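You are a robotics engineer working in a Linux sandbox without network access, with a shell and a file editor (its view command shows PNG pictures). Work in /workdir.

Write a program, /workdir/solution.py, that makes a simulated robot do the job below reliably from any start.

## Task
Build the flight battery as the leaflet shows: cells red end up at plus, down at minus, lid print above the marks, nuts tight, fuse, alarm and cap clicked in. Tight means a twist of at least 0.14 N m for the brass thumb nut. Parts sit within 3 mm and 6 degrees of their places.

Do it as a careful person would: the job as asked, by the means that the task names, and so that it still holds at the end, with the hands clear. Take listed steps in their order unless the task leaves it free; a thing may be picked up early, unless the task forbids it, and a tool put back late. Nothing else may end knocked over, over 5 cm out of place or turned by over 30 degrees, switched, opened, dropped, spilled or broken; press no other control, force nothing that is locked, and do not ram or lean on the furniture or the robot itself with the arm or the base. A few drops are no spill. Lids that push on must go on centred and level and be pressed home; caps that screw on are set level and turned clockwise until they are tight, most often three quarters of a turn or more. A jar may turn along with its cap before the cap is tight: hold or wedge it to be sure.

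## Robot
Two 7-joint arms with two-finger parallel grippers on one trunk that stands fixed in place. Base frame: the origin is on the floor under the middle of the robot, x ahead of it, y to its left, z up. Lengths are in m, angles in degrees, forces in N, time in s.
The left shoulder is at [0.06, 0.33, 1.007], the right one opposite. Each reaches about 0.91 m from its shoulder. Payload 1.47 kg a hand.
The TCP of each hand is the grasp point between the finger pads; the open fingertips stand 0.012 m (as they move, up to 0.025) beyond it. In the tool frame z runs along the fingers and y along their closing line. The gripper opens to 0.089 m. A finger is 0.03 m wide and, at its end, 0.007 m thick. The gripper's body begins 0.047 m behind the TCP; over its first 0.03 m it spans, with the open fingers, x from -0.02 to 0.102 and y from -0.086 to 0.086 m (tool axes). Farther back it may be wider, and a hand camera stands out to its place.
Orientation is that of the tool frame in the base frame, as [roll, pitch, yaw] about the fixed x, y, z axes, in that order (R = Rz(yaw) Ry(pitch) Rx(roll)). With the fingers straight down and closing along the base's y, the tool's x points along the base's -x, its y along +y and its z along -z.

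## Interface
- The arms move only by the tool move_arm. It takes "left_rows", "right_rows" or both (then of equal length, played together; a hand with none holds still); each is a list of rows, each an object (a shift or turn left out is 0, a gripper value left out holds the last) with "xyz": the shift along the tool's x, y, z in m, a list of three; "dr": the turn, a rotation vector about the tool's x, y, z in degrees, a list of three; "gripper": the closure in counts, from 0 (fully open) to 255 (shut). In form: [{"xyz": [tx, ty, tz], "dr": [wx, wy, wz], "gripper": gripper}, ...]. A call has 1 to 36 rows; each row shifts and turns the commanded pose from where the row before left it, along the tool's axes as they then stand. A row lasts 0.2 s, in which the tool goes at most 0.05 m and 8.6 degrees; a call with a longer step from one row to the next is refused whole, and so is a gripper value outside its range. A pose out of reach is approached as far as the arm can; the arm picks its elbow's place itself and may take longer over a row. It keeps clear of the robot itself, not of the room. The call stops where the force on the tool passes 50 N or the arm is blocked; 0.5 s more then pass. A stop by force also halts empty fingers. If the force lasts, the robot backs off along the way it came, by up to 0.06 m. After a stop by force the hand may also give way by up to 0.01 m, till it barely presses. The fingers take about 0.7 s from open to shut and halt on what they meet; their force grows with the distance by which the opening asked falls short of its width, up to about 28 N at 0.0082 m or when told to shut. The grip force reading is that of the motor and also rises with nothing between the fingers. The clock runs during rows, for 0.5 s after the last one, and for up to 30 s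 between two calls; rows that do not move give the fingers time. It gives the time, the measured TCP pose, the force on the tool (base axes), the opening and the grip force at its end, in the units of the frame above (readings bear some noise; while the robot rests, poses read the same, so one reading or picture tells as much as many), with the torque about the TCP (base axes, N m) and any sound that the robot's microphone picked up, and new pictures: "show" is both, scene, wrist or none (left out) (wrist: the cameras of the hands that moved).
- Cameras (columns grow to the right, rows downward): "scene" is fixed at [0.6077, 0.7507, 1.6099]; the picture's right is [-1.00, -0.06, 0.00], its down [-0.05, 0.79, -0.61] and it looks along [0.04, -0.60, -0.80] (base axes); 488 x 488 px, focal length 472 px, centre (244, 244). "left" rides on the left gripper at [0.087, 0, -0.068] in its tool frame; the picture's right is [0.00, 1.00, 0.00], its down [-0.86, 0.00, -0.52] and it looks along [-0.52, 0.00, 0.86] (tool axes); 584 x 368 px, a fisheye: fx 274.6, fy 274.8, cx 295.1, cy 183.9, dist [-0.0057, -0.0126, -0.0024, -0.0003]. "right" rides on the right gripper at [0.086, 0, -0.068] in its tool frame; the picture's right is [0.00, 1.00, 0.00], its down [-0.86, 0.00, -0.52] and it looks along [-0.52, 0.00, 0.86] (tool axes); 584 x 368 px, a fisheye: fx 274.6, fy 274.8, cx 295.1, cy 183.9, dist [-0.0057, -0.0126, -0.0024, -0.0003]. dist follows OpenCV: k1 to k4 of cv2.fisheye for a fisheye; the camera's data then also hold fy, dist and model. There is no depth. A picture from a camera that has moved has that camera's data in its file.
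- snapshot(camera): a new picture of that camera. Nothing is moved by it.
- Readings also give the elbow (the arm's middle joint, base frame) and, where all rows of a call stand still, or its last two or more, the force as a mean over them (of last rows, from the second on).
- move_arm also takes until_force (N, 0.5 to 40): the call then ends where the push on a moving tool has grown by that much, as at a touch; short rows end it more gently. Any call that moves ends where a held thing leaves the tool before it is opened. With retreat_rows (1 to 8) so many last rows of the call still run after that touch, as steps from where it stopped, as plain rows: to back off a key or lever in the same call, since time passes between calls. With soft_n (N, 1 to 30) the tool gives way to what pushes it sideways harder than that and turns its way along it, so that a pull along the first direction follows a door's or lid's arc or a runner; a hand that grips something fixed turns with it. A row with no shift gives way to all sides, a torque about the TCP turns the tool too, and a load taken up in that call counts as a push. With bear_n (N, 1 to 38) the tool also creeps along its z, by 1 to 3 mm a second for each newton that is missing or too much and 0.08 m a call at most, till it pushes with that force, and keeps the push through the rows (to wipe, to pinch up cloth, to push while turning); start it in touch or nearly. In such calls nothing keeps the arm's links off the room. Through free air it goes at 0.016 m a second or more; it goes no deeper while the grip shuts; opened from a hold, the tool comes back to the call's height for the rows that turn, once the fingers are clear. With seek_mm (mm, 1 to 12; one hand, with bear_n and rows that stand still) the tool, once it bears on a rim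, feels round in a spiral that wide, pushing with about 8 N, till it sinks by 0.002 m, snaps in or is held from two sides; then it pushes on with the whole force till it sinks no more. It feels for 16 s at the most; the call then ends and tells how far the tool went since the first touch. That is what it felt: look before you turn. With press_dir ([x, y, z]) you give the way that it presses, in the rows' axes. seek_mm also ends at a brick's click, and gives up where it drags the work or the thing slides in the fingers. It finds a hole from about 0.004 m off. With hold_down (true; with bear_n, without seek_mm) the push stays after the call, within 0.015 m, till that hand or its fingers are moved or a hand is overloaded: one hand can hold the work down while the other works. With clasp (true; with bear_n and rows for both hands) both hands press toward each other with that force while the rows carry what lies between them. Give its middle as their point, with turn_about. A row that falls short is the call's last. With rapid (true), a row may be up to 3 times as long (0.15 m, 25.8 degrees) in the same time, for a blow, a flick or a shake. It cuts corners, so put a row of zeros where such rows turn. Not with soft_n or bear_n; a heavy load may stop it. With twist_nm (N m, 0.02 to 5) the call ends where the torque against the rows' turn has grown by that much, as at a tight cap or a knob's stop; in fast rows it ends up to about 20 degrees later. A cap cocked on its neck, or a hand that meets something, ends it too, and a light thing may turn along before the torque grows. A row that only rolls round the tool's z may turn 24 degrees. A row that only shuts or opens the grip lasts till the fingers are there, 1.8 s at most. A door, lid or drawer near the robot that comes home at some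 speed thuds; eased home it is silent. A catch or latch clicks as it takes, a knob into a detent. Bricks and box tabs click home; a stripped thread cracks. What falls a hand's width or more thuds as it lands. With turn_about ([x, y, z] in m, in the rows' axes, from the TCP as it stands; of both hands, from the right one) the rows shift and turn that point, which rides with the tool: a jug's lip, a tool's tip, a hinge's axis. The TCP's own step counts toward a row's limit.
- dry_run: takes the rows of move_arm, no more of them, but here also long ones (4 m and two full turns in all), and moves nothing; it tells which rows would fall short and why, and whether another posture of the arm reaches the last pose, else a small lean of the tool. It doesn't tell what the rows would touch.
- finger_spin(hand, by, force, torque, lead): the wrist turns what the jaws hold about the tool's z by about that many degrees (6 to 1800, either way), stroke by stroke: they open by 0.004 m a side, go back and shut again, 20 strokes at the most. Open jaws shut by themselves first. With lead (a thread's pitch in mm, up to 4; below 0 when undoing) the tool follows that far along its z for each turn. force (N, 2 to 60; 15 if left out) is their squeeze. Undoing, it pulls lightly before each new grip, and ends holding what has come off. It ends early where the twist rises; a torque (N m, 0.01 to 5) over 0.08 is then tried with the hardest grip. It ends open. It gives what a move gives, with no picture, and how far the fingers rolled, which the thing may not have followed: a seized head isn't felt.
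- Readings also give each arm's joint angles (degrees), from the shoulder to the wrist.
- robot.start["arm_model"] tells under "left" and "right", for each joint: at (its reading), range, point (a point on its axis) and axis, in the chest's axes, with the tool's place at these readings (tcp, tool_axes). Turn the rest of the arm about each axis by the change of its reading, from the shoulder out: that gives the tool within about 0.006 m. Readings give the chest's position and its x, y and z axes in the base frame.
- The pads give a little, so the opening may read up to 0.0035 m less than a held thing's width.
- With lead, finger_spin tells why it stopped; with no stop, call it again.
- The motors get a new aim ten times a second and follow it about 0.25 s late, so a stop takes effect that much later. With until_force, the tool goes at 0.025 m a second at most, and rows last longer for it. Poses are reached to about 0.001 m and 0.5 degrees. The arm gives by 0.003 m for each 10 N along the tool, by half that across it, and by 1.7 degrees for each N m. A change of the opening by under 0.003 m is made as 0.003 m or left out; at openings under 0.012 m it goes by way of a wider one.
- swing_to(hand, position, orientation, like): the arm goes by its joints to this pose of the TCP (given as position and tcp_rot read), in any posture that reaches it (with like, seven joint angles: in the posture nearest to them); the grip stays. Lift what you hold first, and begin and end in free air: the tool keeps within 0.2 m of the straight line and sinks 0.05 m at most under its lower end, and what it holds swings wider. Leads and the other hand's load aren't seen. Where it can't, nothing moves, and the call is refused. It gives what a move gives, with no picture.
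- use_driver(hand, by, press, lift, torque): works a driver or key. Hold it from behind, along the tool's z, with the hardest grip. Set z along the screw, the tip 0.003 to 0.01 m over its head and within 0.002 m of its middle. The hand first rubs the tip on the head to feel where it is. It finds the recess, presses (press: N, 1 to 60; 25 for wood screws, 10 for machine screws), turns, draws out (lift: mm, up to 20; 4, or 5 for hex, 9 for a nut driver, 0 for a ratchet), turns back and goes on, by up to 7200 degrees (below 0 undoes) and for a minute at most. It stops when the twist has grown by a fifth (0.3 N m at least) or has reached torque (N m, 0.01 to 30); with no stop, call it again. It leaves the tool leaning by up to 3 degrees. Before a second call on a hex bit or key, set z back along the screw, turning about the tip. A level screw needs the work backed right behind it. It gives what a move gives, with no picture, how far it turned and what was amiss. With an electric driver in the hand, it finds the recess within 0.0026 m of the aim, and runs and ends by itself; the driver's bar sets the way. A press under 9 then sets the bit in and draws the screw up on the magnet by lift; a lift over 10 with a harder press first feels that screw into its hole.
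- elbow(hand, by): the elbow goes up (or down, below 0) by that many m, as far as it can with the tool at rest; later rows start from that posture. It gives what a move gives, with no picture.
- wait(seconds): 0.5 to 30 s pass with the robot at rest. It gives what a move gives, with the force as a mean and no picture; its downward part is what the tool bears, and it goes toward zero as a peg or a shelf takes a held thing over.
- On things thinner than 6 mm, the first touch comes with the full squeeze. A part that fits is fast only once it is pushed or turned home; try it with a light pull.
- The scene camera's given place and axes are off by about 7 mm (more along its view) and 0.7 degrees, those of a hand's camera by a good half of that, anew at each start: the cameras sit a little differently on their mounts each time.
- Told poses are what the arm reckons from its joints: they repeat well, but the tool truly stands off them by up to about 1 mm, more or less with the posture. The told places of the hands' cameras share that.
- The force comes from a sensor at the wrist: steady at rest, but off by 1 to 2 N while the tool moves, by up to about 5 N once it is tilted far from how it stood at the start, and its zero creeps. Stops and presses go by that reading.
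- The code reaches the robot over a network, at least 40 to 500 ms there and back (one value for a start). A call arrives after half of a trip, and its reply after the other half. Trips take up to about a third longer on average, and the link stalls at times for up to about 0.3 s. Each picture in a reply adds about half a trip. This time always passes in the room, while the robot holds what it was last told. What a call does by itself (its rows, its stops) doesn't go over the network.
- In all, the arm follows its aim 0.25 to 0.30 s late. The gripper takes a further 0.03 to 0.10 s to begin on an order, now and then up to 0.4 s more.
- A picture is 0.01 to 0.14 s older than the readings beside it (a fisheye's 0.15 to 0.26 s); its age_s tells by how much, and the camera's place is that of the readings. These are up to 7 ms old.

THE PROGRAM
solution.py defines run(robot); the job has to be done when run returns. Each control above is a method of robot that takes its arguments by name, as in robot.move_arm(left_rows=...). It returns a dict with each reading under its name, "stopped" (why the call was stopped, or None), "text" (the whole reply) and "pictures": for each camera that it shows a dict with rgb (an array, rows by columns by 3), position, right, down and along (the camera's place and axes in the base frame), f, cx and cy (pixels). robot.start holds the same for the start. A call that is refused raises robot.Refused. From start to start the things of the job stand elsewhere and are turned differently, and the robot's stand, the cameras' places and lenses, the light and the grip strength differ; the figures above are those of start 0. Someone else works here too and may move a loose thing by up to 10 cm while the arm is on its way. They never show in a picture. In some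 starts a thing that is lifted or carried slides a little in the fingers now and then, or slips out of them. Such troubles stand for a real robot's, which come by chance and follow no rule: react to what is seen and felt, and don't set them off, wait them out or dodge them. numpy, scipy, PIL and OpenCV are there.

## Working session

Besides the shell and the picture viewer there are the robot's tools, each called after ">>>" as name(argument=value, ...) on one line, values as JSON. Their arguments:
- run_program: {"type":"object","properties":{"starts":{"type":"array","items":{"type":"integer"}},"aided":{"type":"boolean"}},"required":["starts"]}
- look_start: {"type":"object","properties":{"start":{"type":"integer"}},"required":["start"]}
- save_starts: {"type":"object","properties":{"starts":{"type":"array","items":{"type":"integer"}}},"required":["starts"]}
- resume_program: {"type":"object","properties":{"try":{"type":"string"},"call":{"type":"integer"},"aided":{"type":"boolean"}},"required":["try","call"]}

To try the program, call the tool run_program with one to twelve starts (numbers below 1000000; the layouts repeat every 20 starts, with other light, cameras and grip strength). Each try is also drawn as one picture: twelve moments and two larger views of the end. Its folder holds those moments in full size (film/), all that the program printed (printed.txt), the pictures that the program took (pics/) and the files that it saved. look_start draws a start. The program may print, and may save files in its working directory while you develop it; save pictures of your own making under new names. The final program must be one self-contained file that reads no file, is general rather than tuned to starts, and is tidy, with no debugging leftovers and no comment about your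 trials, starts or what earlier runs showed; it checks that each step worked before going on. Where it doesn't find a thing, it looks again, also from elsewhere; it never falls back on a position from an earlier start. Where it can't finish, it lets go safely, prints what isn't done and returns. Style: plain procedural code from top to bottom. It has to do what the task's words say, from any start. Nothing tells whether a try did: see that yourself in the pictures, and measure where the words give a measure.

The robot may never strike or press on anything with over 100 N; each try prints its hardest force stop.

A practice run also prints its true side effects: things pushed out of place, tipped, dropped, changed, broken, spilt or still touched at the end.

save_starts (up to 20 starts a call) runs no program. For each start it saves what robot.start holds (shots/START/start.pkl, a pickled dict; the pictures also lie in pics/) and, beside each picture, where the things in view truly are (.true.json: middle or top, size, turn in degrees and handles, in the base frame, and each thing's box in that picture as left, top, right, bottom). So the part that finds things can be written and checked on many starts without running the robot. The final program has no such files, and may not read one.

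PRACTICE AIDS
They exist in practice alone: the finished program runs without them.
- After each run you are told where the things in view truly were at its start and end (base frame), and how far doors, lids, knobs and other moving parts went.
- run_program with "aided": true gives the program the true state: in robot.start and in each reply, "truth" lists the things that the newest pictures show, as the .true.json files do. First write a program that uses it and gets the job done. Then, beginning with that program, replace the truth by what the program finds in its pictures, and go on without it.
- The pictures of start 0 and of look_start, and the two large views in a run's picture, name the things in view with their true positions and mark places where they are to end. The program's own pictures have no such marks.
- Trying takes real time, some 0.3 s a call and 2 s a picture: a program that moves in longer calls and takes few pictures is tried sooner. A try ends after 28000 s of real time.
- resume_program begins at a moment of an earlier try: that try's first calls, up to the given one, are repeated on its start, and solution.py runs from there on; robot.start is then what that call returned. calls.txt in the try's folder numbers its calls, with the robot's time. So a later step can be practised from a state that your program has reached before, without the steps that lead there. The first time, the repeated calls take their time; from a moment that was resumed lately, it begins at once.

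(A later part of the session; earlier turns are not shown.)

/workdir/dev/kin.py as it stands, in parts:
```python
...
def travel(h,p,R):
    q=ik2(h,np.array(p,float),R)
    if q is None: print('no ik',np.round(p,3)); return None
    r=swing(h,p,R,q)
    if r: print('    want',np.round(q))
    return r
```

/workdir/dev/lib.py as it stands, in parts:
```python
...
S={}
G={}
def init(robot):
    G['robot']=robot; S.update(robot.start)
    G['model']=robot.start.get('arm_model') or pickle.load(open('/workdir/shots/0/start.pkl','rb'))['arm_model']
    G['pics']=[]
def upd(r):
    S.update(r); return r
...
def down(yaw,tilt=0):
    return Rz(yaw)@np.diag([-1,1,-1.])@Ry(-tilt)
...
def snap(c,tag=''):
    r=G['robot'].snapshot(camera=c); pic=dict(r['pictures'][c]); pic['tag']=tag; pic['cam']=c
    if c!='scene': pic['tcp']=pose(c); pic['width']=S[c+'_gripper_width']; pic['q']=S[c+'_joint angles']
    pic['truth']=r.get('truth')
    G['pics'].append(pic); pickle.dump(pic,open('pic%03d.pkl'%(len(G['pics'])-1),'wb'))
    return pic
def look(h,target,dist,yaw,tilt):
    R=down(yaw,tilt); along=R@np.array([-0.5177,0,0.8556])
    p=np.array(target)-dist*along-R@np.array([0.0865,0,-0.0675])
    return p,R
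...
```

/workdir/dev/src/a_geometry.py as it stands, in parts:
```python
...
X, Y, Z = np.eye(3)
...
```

View /workdir/dev/a.png

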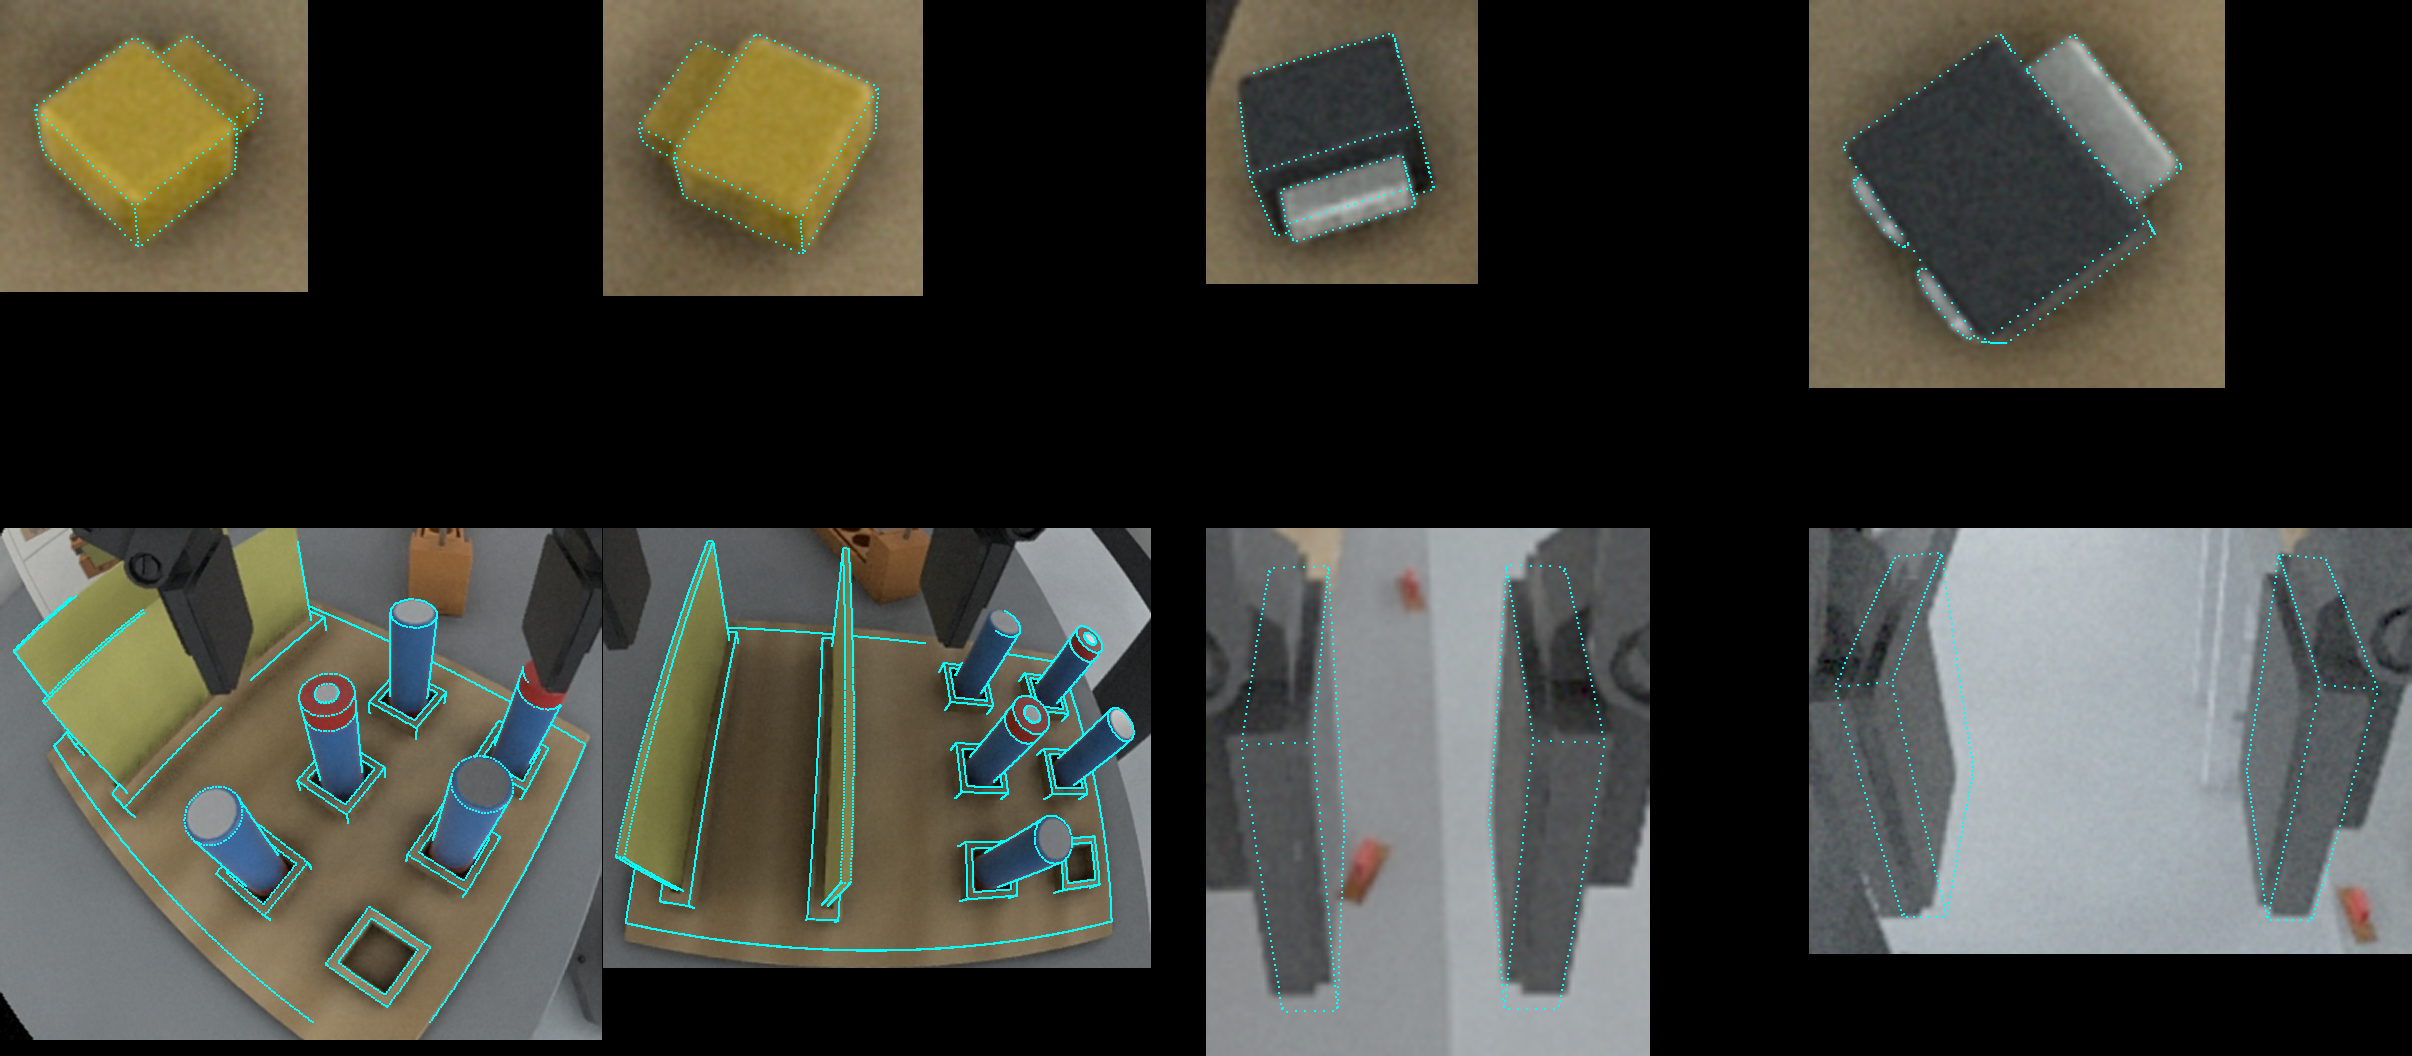

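```bash
cd /workdir
cat > solution.py <<'E'
import sys; sys.path.insert(0,'/workdir/dev')
from kin import *
import io,contextlib
def grip(h,c): upd(G['robot'].move_arm(**{h+'_rows':[{'gripper':c}]}))
def run(robot):
    init(robot)
    f=open('log.txt','w')
    with contextlib.redirect_stdout(f):
        for h,s in(('right',-1),('left',1)): travel(h,[0.40,s*0.45,1.03],down(180,-20))
        for h,s in(('right',-1),('left',1)):
            for k,(x,y,a) in enumerate([(0.60,0.42,180),(0.82,0.38,180),(0.79,0.12,180-s*15),(0.58,0.12,180-s*15)]):
                travel(h,*look(h,[x,s*y,0.74],0.29,a,-31)); upd(robot.wait(seconds=0.5)); snap(h,'survey')
            travel(h,*look(h,[0.55,s*0.55,0.74],0.35,180,-31))
            for c in (0,128,220): grip(h,c); upd(robot.wait(seconds=0.5)); snap(h,'finger')
            grip(h,0)
            travel(h,[0.40,s*0.45,1.03],down(180,-20))
        h='right'
        travel(h,[0.58,-0.05,0.95],down(90))
        for row in [{},{},{'xyz':[0.0005,0,0]},{'xyz':[0.0005,0,0]},{'xyz':[0.0005,0,0]},{'xyz':[-0.0005,0,0]},{'xyz':[-0.001,0,0]},{'xyz':[0,0.0005,0]},{'xyz':[0,-0.0005,0]},{'xyz':[0,0,0.0005]},{'xyz':[0,0,0.01]},{'xyz':[0,0,0.01]},{'xyz':[0,0,-0.02]},{'dr':[0.3,0,0]},{'dr':[-0.3,0,0]},{'dr':[0,0,0.3]},{}]:
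            upd(robot.move_arm(right_rows=[row])); print('step',row,S['right_position'],S['right_tcp_rot'],S['right_contact_force'],S['time'])
    f.close()
E
```

```text
(no output)
```

>>> run_program(starts=[100,101,102,103,104,105,106,107,108,109], aided=true)

```text
start 100: the program ran to its end; ended at 65 s after 67 calls; force stops 0; side effects: none; picture: runs/007_start100/film.png
truly, at the start (base frame, m): pack base middle [0.683, 0.018, 0.8], turned -68.0 degrees; blue cell middle [0.625, 0.528, 0.775], turned 42.0 degrees; blue cell middle [0.558, 0.271, 0.783], turned -96.0 degrees; blue cell middle [0.623, 0.264, 0.783], turned -96.0 degrees; blue cell middle [0.629, 0.324, 0.783], turned -96.0 degrees; blue cell middle [0.552, 0.211, 0.783], turned -96.0 degrees; blue cell middle [0.617, 0.205, 0.783], turned -96.0 degrees; side panel middle [0.713, 0.255, 0.793], turned -96.0 degrees; side panel middle [0.783, 0.249, 0.793], turned -96.0 degrees; cell grid middle [0.74, -0.294, 0.76], turned -92.0 degrees; copper link middle [0.699, -0.125, 0.748], turned -2.0 degrees; copper link middle [0.52, 0.017, 0.748], turned 70.0 degrees; copper link middle [0.495, -0.24, 0.748], turned 99.0 degrees; pack lid middle [0.854, -0.308, 0.756], turned 111.0 degrees; brass thumb nut middle [0.605, -0.338, 0.755], turned -132.0 degrees; brass thumb nut middle [0.546, -0.423, 0.75], turned -2.0 degrees
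truly, at the end (base frame, m): pack base middle [0.683, 0.018, 0.8], turned -68.0 degrees; blue cell middle [0.625, 0.528, 0.775], turned 42.0 degrees; blue cell middle [0.558, 0.271, 0.783], turned -96.0 degrees; blue cell middle [0.623, 0.264, 0.783], turned -96.0 degrees; blue cell middle [0.629, 0.324, 0.783], turned -96.0 degrees; blue cell middle [0.552, 0.211, 0.783], turned -96.0 degrees; blue cell middle [0.617, 0.205, 0.783], turned -96.0 degrees; side panel middle [0.713, 0.255, 0.793], turned -96.0 degrees; side panel middle [0.783, 0.249, 0.793], turned -96.0 degrees; cell grid middle [0.74, -0.294, 0.76], turned -92.0 degrees; copper link middle [0.699, -0.125, 0.748], turned -2.0 degrees; copper link middle [0.52, 0.017, 0.748], turned 70.0 degrees; copper link middle [0.495, -0.24, 0.748], turned 99.0 degrees; pack lid middle [0.854, -0.308, 0.756], turned 111.0 degrees; brass thumb nut middle [0.605, -0.338, 0.755], turned -132.0 degrees; brass thumb nut middle [0.546, -0.423, 0.75], turned -2.0 degrees

start 101: the program ran to its end; ended at 81 s after 67 calls; force stops 0; side effects: none; picture: runs/007_start101/film.png
truly, at the start (base frame, m): pack base middle [0.649, 0.008, 0.8], turned 58.0 degrees; blue cell middle [0.658, 0.496, 0.775], turned -27.0 degrees; blue cell middle [0.59, 0.256, 0.783], turned -85.0 degrees; blue cell middle [0.682, 0.261, 0.783], turned -160.0 degrees; blue cell middle [0.65, 0.321, 0.783], turned -85.0 degrees; blue cell middle [0.567, 0.177, 0.783], turned 26.0 degrees; blue cell middle [0.66, 0.201, 0.783], turned -85.0 degrees; side panel middle [0.746, 0.269, 0.793], turned -85.0 degrees; side panel middle [0.815, 0.275, 0.793], turned -85.0 degrees; cell grid middle [0.778, 0.007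, 0.752], turned 91.0 degrees; copper link middle [0.623, -0.451, 0.748], turned 79.0 degrees; copper link middle [0.645, -0.142, 0.756], turned 113.0 degrees; copper link middle [0.705, -0.352, 0.756], turned 118.0 degrees; pack lid middle [0.847, -0.276, 0.758], turned -99.0 degrees; brass thumb nut middle [0.525, -0.075, 0.747], turned 103.0 degrees; brass thumb nut middle [0.609, -0.28, 0.755], turned 171.0 degrees
truly, at the end (base frame, m): pack base middle [0.649, 0.008, 0.8], turned 58.0 degrees; blue cell middle [0.658, 0.496, 0.775], turned -27.0 degrees; blue cell middle [0.59, 0.256, 0.783], turned -85.0 degrees; blue cell middle [0.682, 0.261, 0.783], turned -160.0 degrees; blue cell middle [0.65, 0.321, 0.783], turned -85.0 degrees; blue cell middle [0.567, 0.177, 0.783], turned 26.0 degrees; blue cell middle [0.66, 0.201, 0.783], turned -85.0 degrees; side panel middle [0.746, 0.269, 0.793], turned -85.0 degrees; side panel middle [0.815, 0.275, 0.793], turned -85.0 degrees; cell grid middle [0.778, 0.007, 0.752], turned 91.0 degrees; copper link middle [0.623, -0.451, 0.748], turned 79.0 degrees; copper link middle [0.645, -0.142, 0.756], turned 113.0 degrees; copper link middle [0.705, -0.352, 0.756], turned 118.0 degrees; pack lid middle [0.847, -0.276, 0.758], turned -99.0 degrees; brass thumb nut middle [0.525, -0.075, 0.747], turned 103.0 degrees; brass thumb nut middle [0.609, -0.28, 0.755], turned 171.0 degrees

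start 102: the program ran to its end; ended at 69 s after 67 calls; force stops 0; side effects: none; picture: runs/007_start102/film.png
truly, at the start (base frame, m): pack base middle [0.633, 0.082, 0.8], turned -27.0 degrees; blue cell middle [0.634, 0.525, 0.775], turned -120.0 degrees; blue cell middle [0.572, 0.285, 0.783], turned -84.0 degrees; blue cell middle [0.637, 0.292, 0.783], turned -84.0 degrees; blue cell middle [0.63, 0.352, 0.783], turned -84.0 degrees; blue cell middle [0.548, 0.229, 0.783], turned -8.0 degrees; blue cell middle [0.643, 0.233, 0.783], turned -84.0 degrees; side panel middle [0.727, 0.302, 0.793], turned -84.0 degrees; side panel middle [0.796, 0.309, 0.793], turned -84.0 degrees; cell grid middle [0.723, -0.384, 0.76], turned 103.0 degrees; copper link middle [0.592, -0.406, 0.748], turned -77.0 degrees; copper link middle [0.564, -0.277, 0.756], turned -39.0 degrees; copper link middle [0.849, -0.281, 0.748], turned 53.0 degrees; pack lid middle [0.795, -0.25, 0.758], turned -90.0 degrees; brass thumb nut middle [0.524, -0.132, 0.747], turned -63.0 degrees; brass thumb nut middle [0.498, -0.256, 0.747], turned -77.0 degrees
truly, at the end (base frame, m): pack base middle [0.633, 0.082, 0.8], turned -27.0 degrees; blue cell middle [0.634, 0.525, 0.775], turned -120.0 degrees; blue cell middle [0.572, 0.285, 0.783], turned -84.0 degrees; blue cell middle [0.637, 0.292, 0.783], turned -84.0 degrees; blue cell middle [0.63, 0.352, 0.783], turned -84.0 degrees; blue cell middle [0.548, 0.229, 0.783], turned -8.0 degrees; blue cell middle [0.643, 0.233, 0.783], turned -84.0 degrees; side panel middle [0.727, 0.302, 0.793], turned -84.0 degrees; side panel middle [0.796, 0.309, 0.793], turned -84.0 degrees; cell grid middle [0.723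, -0.384, 0.76], turned 103.0 degrees; copper link middle [0.592, -0.406, 0.748], turned -77.0 degrees; copper link middle [0.564, -0.277, 0.756], turned -39.0 degrees; copper link middle [0.849, -0.281, 0.748], turned 53.0 degrees; pack lid middle [0.795, -0.25, 0.758], turned -90.0 degrees; brass thumb nut middle [0.524, -0.132, 0.747], turned -63.0 degrees; brass thumb nut middle [0.498, -0.256, 0.747], turned -77.0 degrees

start 103: the program ran to its end; ended at 79 s after 67 calls; force stops 0; side effects: none; picture: runs/007_start103/film.png
truly, at the start (base frame, m): pack base middle [0.706, -0.051, 0.8], turned 3.0 degrees; blue cell middle [0.685, 0.402, 0.775], turned 64.0 degrees; blue cell middle [0.57, 0.24, 0.783], turned -90.0 degrees; blue cell middle [0.635, 0.24, 0.783], turned -90.0 degrees; blue cell middle [0.635, 0.3, 0.783], turned -90.0 degrees; blue cell middle [0.628, 0.062, 0.775], turned 98.0 degrees; blue cell middle [0.635, 0.18, 0.783], turned -90.0 degrees; side panel middle [0.726, 0.24, 0.793], turned -90.0 degrees; side panel middle [0.796, 0.24, 0.793], turned -90.0 degrees; cell grid middle [0.791, -0.36, 0.76], turned -85.0 degrees; copper link middle [0.68, -0.506, 0.753], turned 41.0 degrees; copper link middle [0.552, -0.046, 0.748], turned 148.0 degrees; copper link middle [0.658, -0.137, 0.748], turned 1.0 degrees; pack lid middle [0.856, -0.354, 0.758], turned -85.0 degrees; brass thumb nut middle [0.53, -0.258, 0.747], turned 135.0 degrees; brass thumb nut middle [0.643, -0.436, 0.755], turned 90.0 degrees
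truly, at the end (base frame, m): pack base middle [0.706, -0.051, 0.8], turned 3.0 degrees; blue cell middle [0.685, 0.402, 0.775], turned 64.0 degrees; blue cell middle [0.57, 0.24, 0.783], turned -90.0 degrees; blue cell middle [0.635, 0.24, 0.783], turned -90.0 degrees; blue cell middle [0.635, 0.3, 0.783], turned -90.0 degrees; blue cell middle [0.628, 0.062, 0.775], turned 98.0 degrees; blue cell middle [0.635, 0.18, 0.783], turned -90.0 degrees; side panel middle [0.726, 0.24, 0.793], turned -90.0 degrees; side panel middle [0.796, 0.24, 0.793], turned -90.0 degrees; cell grid middle [0.791, -0.36, 0.76], turned -85.0 degrees; copper link middle [0.68, -0.506, 0.753], turned 41.0 degrees; copper link middle [0.552, -0.046, 0.748], turned 148.0 degrees; copper link middle [0.658, -0.137, 0.748], turned 1.0 degrees; pack lid middle [0.856, -0.354, 0.758], turned -85.0 degrees; brass thumb nut middle [0.53, -0.258, 0.747], turned 135.0 degrees; brass thumb nut middle [0.643, -0.436, 0.755], turned 90.0 degrees

start 104: the program ran to its end; ended at 66 s after 67 calls; force stops 0; side effects: none; picture: runs/007_start104/film.png
truly, at the start (base frame, m): pack base middle [0.691, 0.022, 0.8], turned -176.0 degrees; blue cell middle [0.551, 0.377, 0.783], turned 132.0 degrees; blue cell middle [0.577, 0.279, 0.783], turned -93.0 degrees; blue cell middle [0.642, 0.276, 0.783], turned -93.0 degrees; blue cell middle [0.645, 0.336, 0.783], turned -93.0 degrees; blue cell middle [0.573, 0.22, 0.783], turned -93.0 degrees; blue cell middle [0.638, 0.216, 0.783], turned -93.0 degrees; side panel middle [0.732, 0.27, 0.793], turned -93.0 degrees; side panel middle [0.802, 0.266, 0.793], turned -93.0 degrees; cell grid middle [0.712, -0.282, 0.76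], turned -101.0 degrees; copper link middle [0.844, 0.099, 0.748], turned -12.0 degrees; copper link middle [0.739, -0.429, 0.748], turned 161.0 degrees; copper link middle [0.539, -0.137, 0.754], turned 18.0 degrees; pack lid middle [0.831, -0.242, 0.758], turned -122.0 degrees; brass thumb nut middle [0.511, -0.236, 0.747], turned -98.0 degrees; brass thumb nut middle [0.546, -0.306, 0.755], turned -73.0 degrees
truly, at the end (base frame, m): pack base middle [0.691, 0.022, 0.8], turned -176.0 degrees; blue cell middle [0.551, 0.377, 0.783], turned 132.0 degrees; blue cell middle [0.577, 0.279, 0.783], turned -93.0 degrees; blue cell middle [0.642, 0.276, 0.783], turned -93.0 degrees; blue cell middle [0.645, 0.336, 0.783], turned -93.0 degrees; blue cell middle [0.573, 0.22, 0.783], turned -93.0 degrees; blue cell middle [0.638, 0.216, 0.783], turned -93.0 degrees; side panel middle [0.732, 0.27, 0.793], turned -93.0 degrees; side panel middle [0.802, 0.266, 0.793], turned -93.0 degrees; cell grid middle [0.712, -0.282, 0.76], turned -101.0 degrees; copper link middle [0.844, 0.099, 0.748], turned -12.0 degrees; copper link middle [0.739, -0.429, 0.748], turned 161.0 degrees; copper link middle [0.539, -0.137, 0.754], turned 18.0 degrees; pack lid middle [0.831, -0.242, 0.758], turned -122.0 degrees; brass thumb nut middle [0.511, -0.236, 0.747], turned -98.0 degrees; brass thumb nut middle [0.546, -0.306, 0.755], turned -73.0 degrees

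start 105: the program ran to its end; ended at 90 s after 67 calls; force stops 0; side effects: none; picture: runs/007_start105/film.png
truly, at the start (base frame, m): pack base middle [0.673, 0.017, 0.8], turned -33.0 degrees; blue cell middle [0.614, 0.387, 0.783], turned 55.0 degrees; blue cell middle [0.629, 0.284, 0.783], turned -79.0 degrees; blue cell middle [0.693, 0.296, 0.783], turned -79.0 degrees; blue cell middle [0.682, 0.355, 0.783], turned -79.0 degrees; blue cell middle [0.575, 0.129, 0.775], turned 134.0 degrees; blue cell middle [0.704, 0.237, 0.783], turned -79.0 degrees; side panel middle [0.782, 0.313, 0.793], turned -79.0 degrees; side panel middle [0.851, 0.327, 0.793], turned -79.0 degrees; cell grid middle [0.77, -0.272, 0.76], turned -98.0 degrees; copper link middle [0.513, -0.081, 0.748], turned 110.0 degrees; copper link middle [0.524, -0.311, 0.748], turned -90.0 degrees; copper link middle [0.628, -0.303, 0.756], turned -137.0 degrees; pack lid middle [0.902, -0.258, 0.756], turned 171.0 degrees; brass thumb nut middle [0.528, -0.235, 0.747], turned -144.0 degrees; brass thumb nut middle [0.596, -0.354, 0.755], turned -27.0 degrees
truly, at the end (base frame, m): pack base middle [0.673, 0.017, 0.8], turned -33.0 degrees; blue cell middle [0.614, 0.387, 0.783], turned 55.0 degrees; blue cell middle [0.629, 0.284, 0.783], turned -79.0 degrees; blue cell middle [0.693, 0.296, 0.783], turned -79.0 degrees; blue cell middle [0.682, 0.355, 0.783], turned -79.0 degrees; blue cell middle [0.575, 0.129, 0.775], turned 134.0 degrees; blue cell middle [0.704, 0.237, 0.783], turned -79.0 degrees; side panel middle [0.782, 0.313, 0.793], turned -79.0 degrees; side panel middle [0.851, 0.327, 0.793], turned -79.0 degrees; cell grid middle [0.77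, -0.272, 0.76], turned -98.0 degrees; copper link middle [0.513, -0.081, 0.748], turned 110.0 degrees; copper link middle [0.524, -0.311, 0.748], turned -90.0 degrees; copper link middle [0.628, -0.303, 0.756], turned -137.0 degrees; pack lid middle [0.902, -0.258, 0.756], turned 171.0 degrees; brass thumb nut middle [0.528, -0.235, 0.747], turned -144.0 degrees; brass thumb nut middle [0.596, -0.354, 0.755], turned -27.0 degrees

start 106: the program ran to its end; ended at 73 s after 67 calls; force stops 0; side effects: none; picture: runs/007_start106/film.png
truly, at the start (base frame, m): pack base middle [0.645, 0.05, 0.8], turned 69.0 degrees; blue cell middle [0.507, 0.314, 0.775], turned -177.0 degrees; blue cell middle [0.598, 0.324, 0.783], turned -98.0 degrees; blue cell middle [0.662, 0.314, 0.783], turned -98.0 degrees; blue cell middle [0.671, 0.373, 0.783], turned -98.0 degrees; blue cell middle [0.589, 0.264, 0.783], turned -98.0 degrees; blue cell middle [0.654, 0.255, 0.783], turned -98.0 degrees; side panel middle [0.752, 0.301, 0.793], turned -98.0 degrees; side panel middle [0.821, 0.291, 0.793], turned -98.0 degrees; cell grid middle [0.775, -0.14, 0.752], turned -11.0 degrees; copper link middle [0.562, -0.116, 0.748], turned -120.0 degrees; copper link middle [0.665, -0.441, 0.756], turned 37.0 degrees; copper link middle [0.496, -0.348, 0.748], turned -115.0 degrees; pack lid middle [0.897, -0.334, 0.755], turned 170.0 degrees; brass thumb nut middle [0.549, -0.308, 0.755], turned -99.0 degrees; brass thumb nut middle [0.57, -0.379, 0.755], turned -177.0 degrees
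truly, at the end (base frame, m): pack base middle [0.645, 0.05, 0.8], turned 69.0 degrees; blue cell middle [0.507, 0.314, 0.775], turned -177.0 degrees; blue cell middle [0.598, 0.324, 0.783], turned -98.0 degrees; blue cell middle [0.662, 0.314, 0.783], turned -98.0 degrees; blue cell middle [0.671, 0.373, 0.783], turned -98.0 degrees; blue cell middle [0.589, 0.264, 0.783], turned -98.0 degrees; blue cell middle [0.654, 0.255, 0.783], turned -98.0 degrees; side panel middle [0.752, 0.301, 0.793], turned -98.0 degrees; side panel middle [0.821, 0.291, 0.793], turned -98.0 degrees; cell grid middle [0.775, -0.14, 0.752], turned -11.0 degrees; copper link middle [0.562, -0.116, 0.748], turned -120.0 degrees; copper link middle [0.665, -0.441, 0.756], turned 37.0 degrees; copper link middle [0.496, -0.348, 0.748], turned -115.0 degrees; pack lid middle [0.897, -0.334, 0.755], turned 170.0 degrees; brass thumb nut middle [0.549, -0.308, 0.755], turned -99.0 degrees; brass thumb nut middle [0.57, -0.379, 0.755], turned -177.0 degrees

start 107: the program ran to its end; ended at 72 s after 67 calls; force stops 0; side effects: none; picture: runs/007_start107/film.png
truly, at the start (base frame, m): pack base middle [0.623, 0.088, 0.8], turned 177.0 degrees; blue cell middle [0.567, 0.409, 0.75], turned -94.0 degrees; blue cell middle [0.634, 0.339, 0.783], turned -96.0 degrees; blue cell middle [0.699, 0.332, 0.783], turned -96.0 degrees; blue cell middle [0.705, 0.392, 0.783], turned -96.0 degrees; blue cell middle [0.581, 0.172, 0.775], turned 56.0 degrees; blue cell middle [0.692, 0.272, 0.783], turned -96.0 degrees; side panel middle [0.789, 0.323, 0.793], turned -96.0 degrees; side panel middle [0.859, 0.316, 0.793], turned -96.0 degrees; cell grid middle [0.753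, -0.211, 0.76], turned -78.0 degrees; copper link middle [0.547, -0.098, 0.745], turned 32.0 degrees; copper link middle [0.595, -0.031, 0.748], turned -4.0 degrees; copper link middle [0.573, -0.367, 0.753], turned -119.0 degrees; pack lid middle [0.817, -0.198, 0.758], turned -78.0 degrees; brass thumb nut middle [0.51, -0.253, 0.747], turned 177.0 degrees; brass thumb nut middle [0.567, -0.313, 0.75], turned -70.0 degrees
truly, at the end (base frame, m): pack base middle [0.623, 0.088, 0.8], turned 177.0 degrees; blue cell middle [0.567, 0.409, 0.75], turned -94.0 degrees; blue cell middle [0.634, 0.339, 0.783], turned -96.0 degrees; blue cell middle [0.699, 0.332, 0.783], turned -96.0 degrees; blue cell middle [0.705, 0.392, 0.783], turned -96.0 degrees; blue cell middle [0.581, 0.172, 0.775], turned 56.0 degrees; blue cell middle [0.692, 0.272, 0.783], turned -96.0 degrees; side panel middle [0.789, 0.323, 0.793], turned -96.0 degrees; side panel middle [0.859, 0.316, 0.793], turned -96.0 degrees; cell grid middle [0.753, -0.211, 0.76], turned -78.0 degrees; copper link middle [0.547, -0.098, 0.745], turned 32.0 degrees; copper link middle [0.595, -0.031, 0.748], turned -4.0 degrees; copper link middle [0.573, -0.367, 0.753], turned -119.0 degrees; pack lid middle [0.817, -0.198, 0.758], turned -78.0 degrees; brass thumb nut middle [0.51, -0.253, 0.747], turned 177.0 degrees; brass thumb nut middle [0.567, -0.313, 0.75], turned -70.0 degrees

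start 108: the program ran to its end; ended at 83 s after 67 calls; force stops 0; side effects: none; picture: runs/007_start108/film.png
truly, at the start (base frame, m): pack base middle [0.652, 0.135, 0.8], turned -92.0 degrees; blue cell middle [0.635, 0.456, 0.783], turned 42.0 degrees; blue cell middle [0.621, 0.37, 0.783], turned -85.0 degrees; blue cell middle [0.686, 0.376, 0.783], turned -85.0 degrees; blue cell middle [0.68, 0.436, 0.783], turned -85.0 degrees; blue cell middle [0.609, 0.282, 0.783], turned -180.0 degrees; blue cell middle [0.691, 0.317, 0.783], turned -85.0 degrees; side panel middle [0.776, 0.385, 0.793], turned -85.0 degrees; side panel middle [0.846, 0.392, 0.793], turned -85.0 degrees; cell grid middle [0.746, -0.227, 0.76], turned -91.0 degrees; copper link middle [0.727, 0.157, 0.748], turned 126.0 degrees; copper link middle [0.592, -0.4, 0.748], turned -10.0 degrees; copper link middle [0.722, -0.075, 0.756], turned -111.0 degrees; pack lid middle [0.902, -0.223, 0.755], turned -164.0 degrees; brass thumb nut middle [0.605, -0.074, 0.755], turned 85.0 degrees; brass thumb nut middle [0.56, -0.265, 0.755], turned -137.0 degrees
truly, at the end (base frame, m): pack base middle [0.652, 0.135, 0.8], turned -92.0 degrees; blue cell middle [0.635, 0.456, 0.783], turned 42.0 degrees; blue cell middle [0.621, 0.37, 0.783], turned -85.0 degrees; blue cell middle [0.686, 0.376, 0.783], turned -85.0 degrees; blue cell middle [0.68, 0.436, 0.783], turned -85.0 degrees; blue cell middle [0.609, 0.282, 0.783], turned -180.0 degrees; blue cell middle [0.691, 0.317, 0.783], turned -85.0 degrees; side panel middle [0.776, 0.385, 0.793], turned -85.0 degrees; side panel middle [0.846, 0.392, 0.793], turned -85.0 degrees; cell grid middle [0.746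, -0.227, 0.76], turned -91.0 degrees; copper link middle [0.727, 0.157, 0.748], turned 126.0 degrees; copper link middle [0.592, -0.4, 0.748], turned -10.0 degrees; copper link middle [0.722, -0.075, 0.756], turned -111.0 degrees; pack lid middle [0.902, -0.223, 0.755], turned -164.0 degrees; brass thumb nut middle [0.605, -0.074, 0.755], turned 85.0 degrees; brass thumb nut middle [0.56, -0.265, 0.755], turned -137.0 degrees

start 109: the program ran to its end; ended at 88 s after 67 calls; force stops 0; side effects: none; picture: runs/007_start109/film.png
truly, at the start (base frame, m): pack base middle [0.689, 0.041, 0.8], turned -136.0 degrees; blue cell middle [0.667, 0.501, 0.775], turned -67.0 degrees; blue cell middle [0.619, 0.284, 0.783], turned -79.0 degrees; blue cell middle [0.683, 0.296, 0.783], turned -79.0 degrees; blue cell middle [0.672, 0.355, 0.783], turned -79.0 degrees; blue cell middle [0.63, 0.225, 0.783], turned -79.0 degrees; blue cell middle [0.694, 0.237, 0.783], turned -79.0 degrees; side panel middle [0.773, 0.313, 0.793], turned -79.0 degrees; side panel middle [0.842, 0.326, 0.793], turned -79.0 degrees; cell grid middle [0.695, -0.291, 0.76], turned -91.0 degrees; copper link middle [0.527, 0.074, 0.748], turned -36.0 degrees; copper link middle [0.622, -0.434, 0.745], turned 2.0 degrees; copper link middle [0.766, -0.071, 0.748], turned -9.0 degrees; pack lid middle [0.76, -0.292, 0.758], turned -91.0 degrees; brass thumb nut middle [0.524, -0.052, 0.747], turned -52.0 degrees; brass thumb nut middle [0.504, -0.362, 0.755], turned 119.0 degrees
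truly, at the end (base frame, m): pack base middle [0.689, 0.041, 0.8], turned -136.0 degrees; blue cell middle [0.667, 0.501, 0.775], turned -67.0 degrees; blue cell middle [0.619, 0.284, 0.783], turned -79.0 degrees; blue cell middle [0.683, 0.296, 0.783], turned -79.0 degrees; blue cell middle [0.672, 0.355, 0.783], turned -79.0 degrees; blue cell middle [0.63, 0.225, 0.783], turned -79.0 degrees; blue cell middle [0.694, 0.237, 0.783], turned -79.0 degrees; side panel middle [0.773, 0.313, 0.793], turned -79.0 degrees; side panel middle [0.842, 0.326, 0.793], turned -79.0 degrees; cell grid middle [0.695, -0.291, 0.76], turned -91.0 degrees; copper link middle [0.527, 0.074, 0.748], turned -36.0 degrees; copper link middle [0.622, -0.434, 0.745], turned 2.0 degrees; copper link middle [0.766, -0.071, 0.748], turned -9.0 degrees; pack lid middle [0.76, -0.292, 0.758], turned -91.0 degrees; brass thumb nut middle [0.524, -0.052, 0.747], turned -52.0 degrees; brass thumb nut middle [0.504, -0.362, 0.755], turned 119.0 degrees
```

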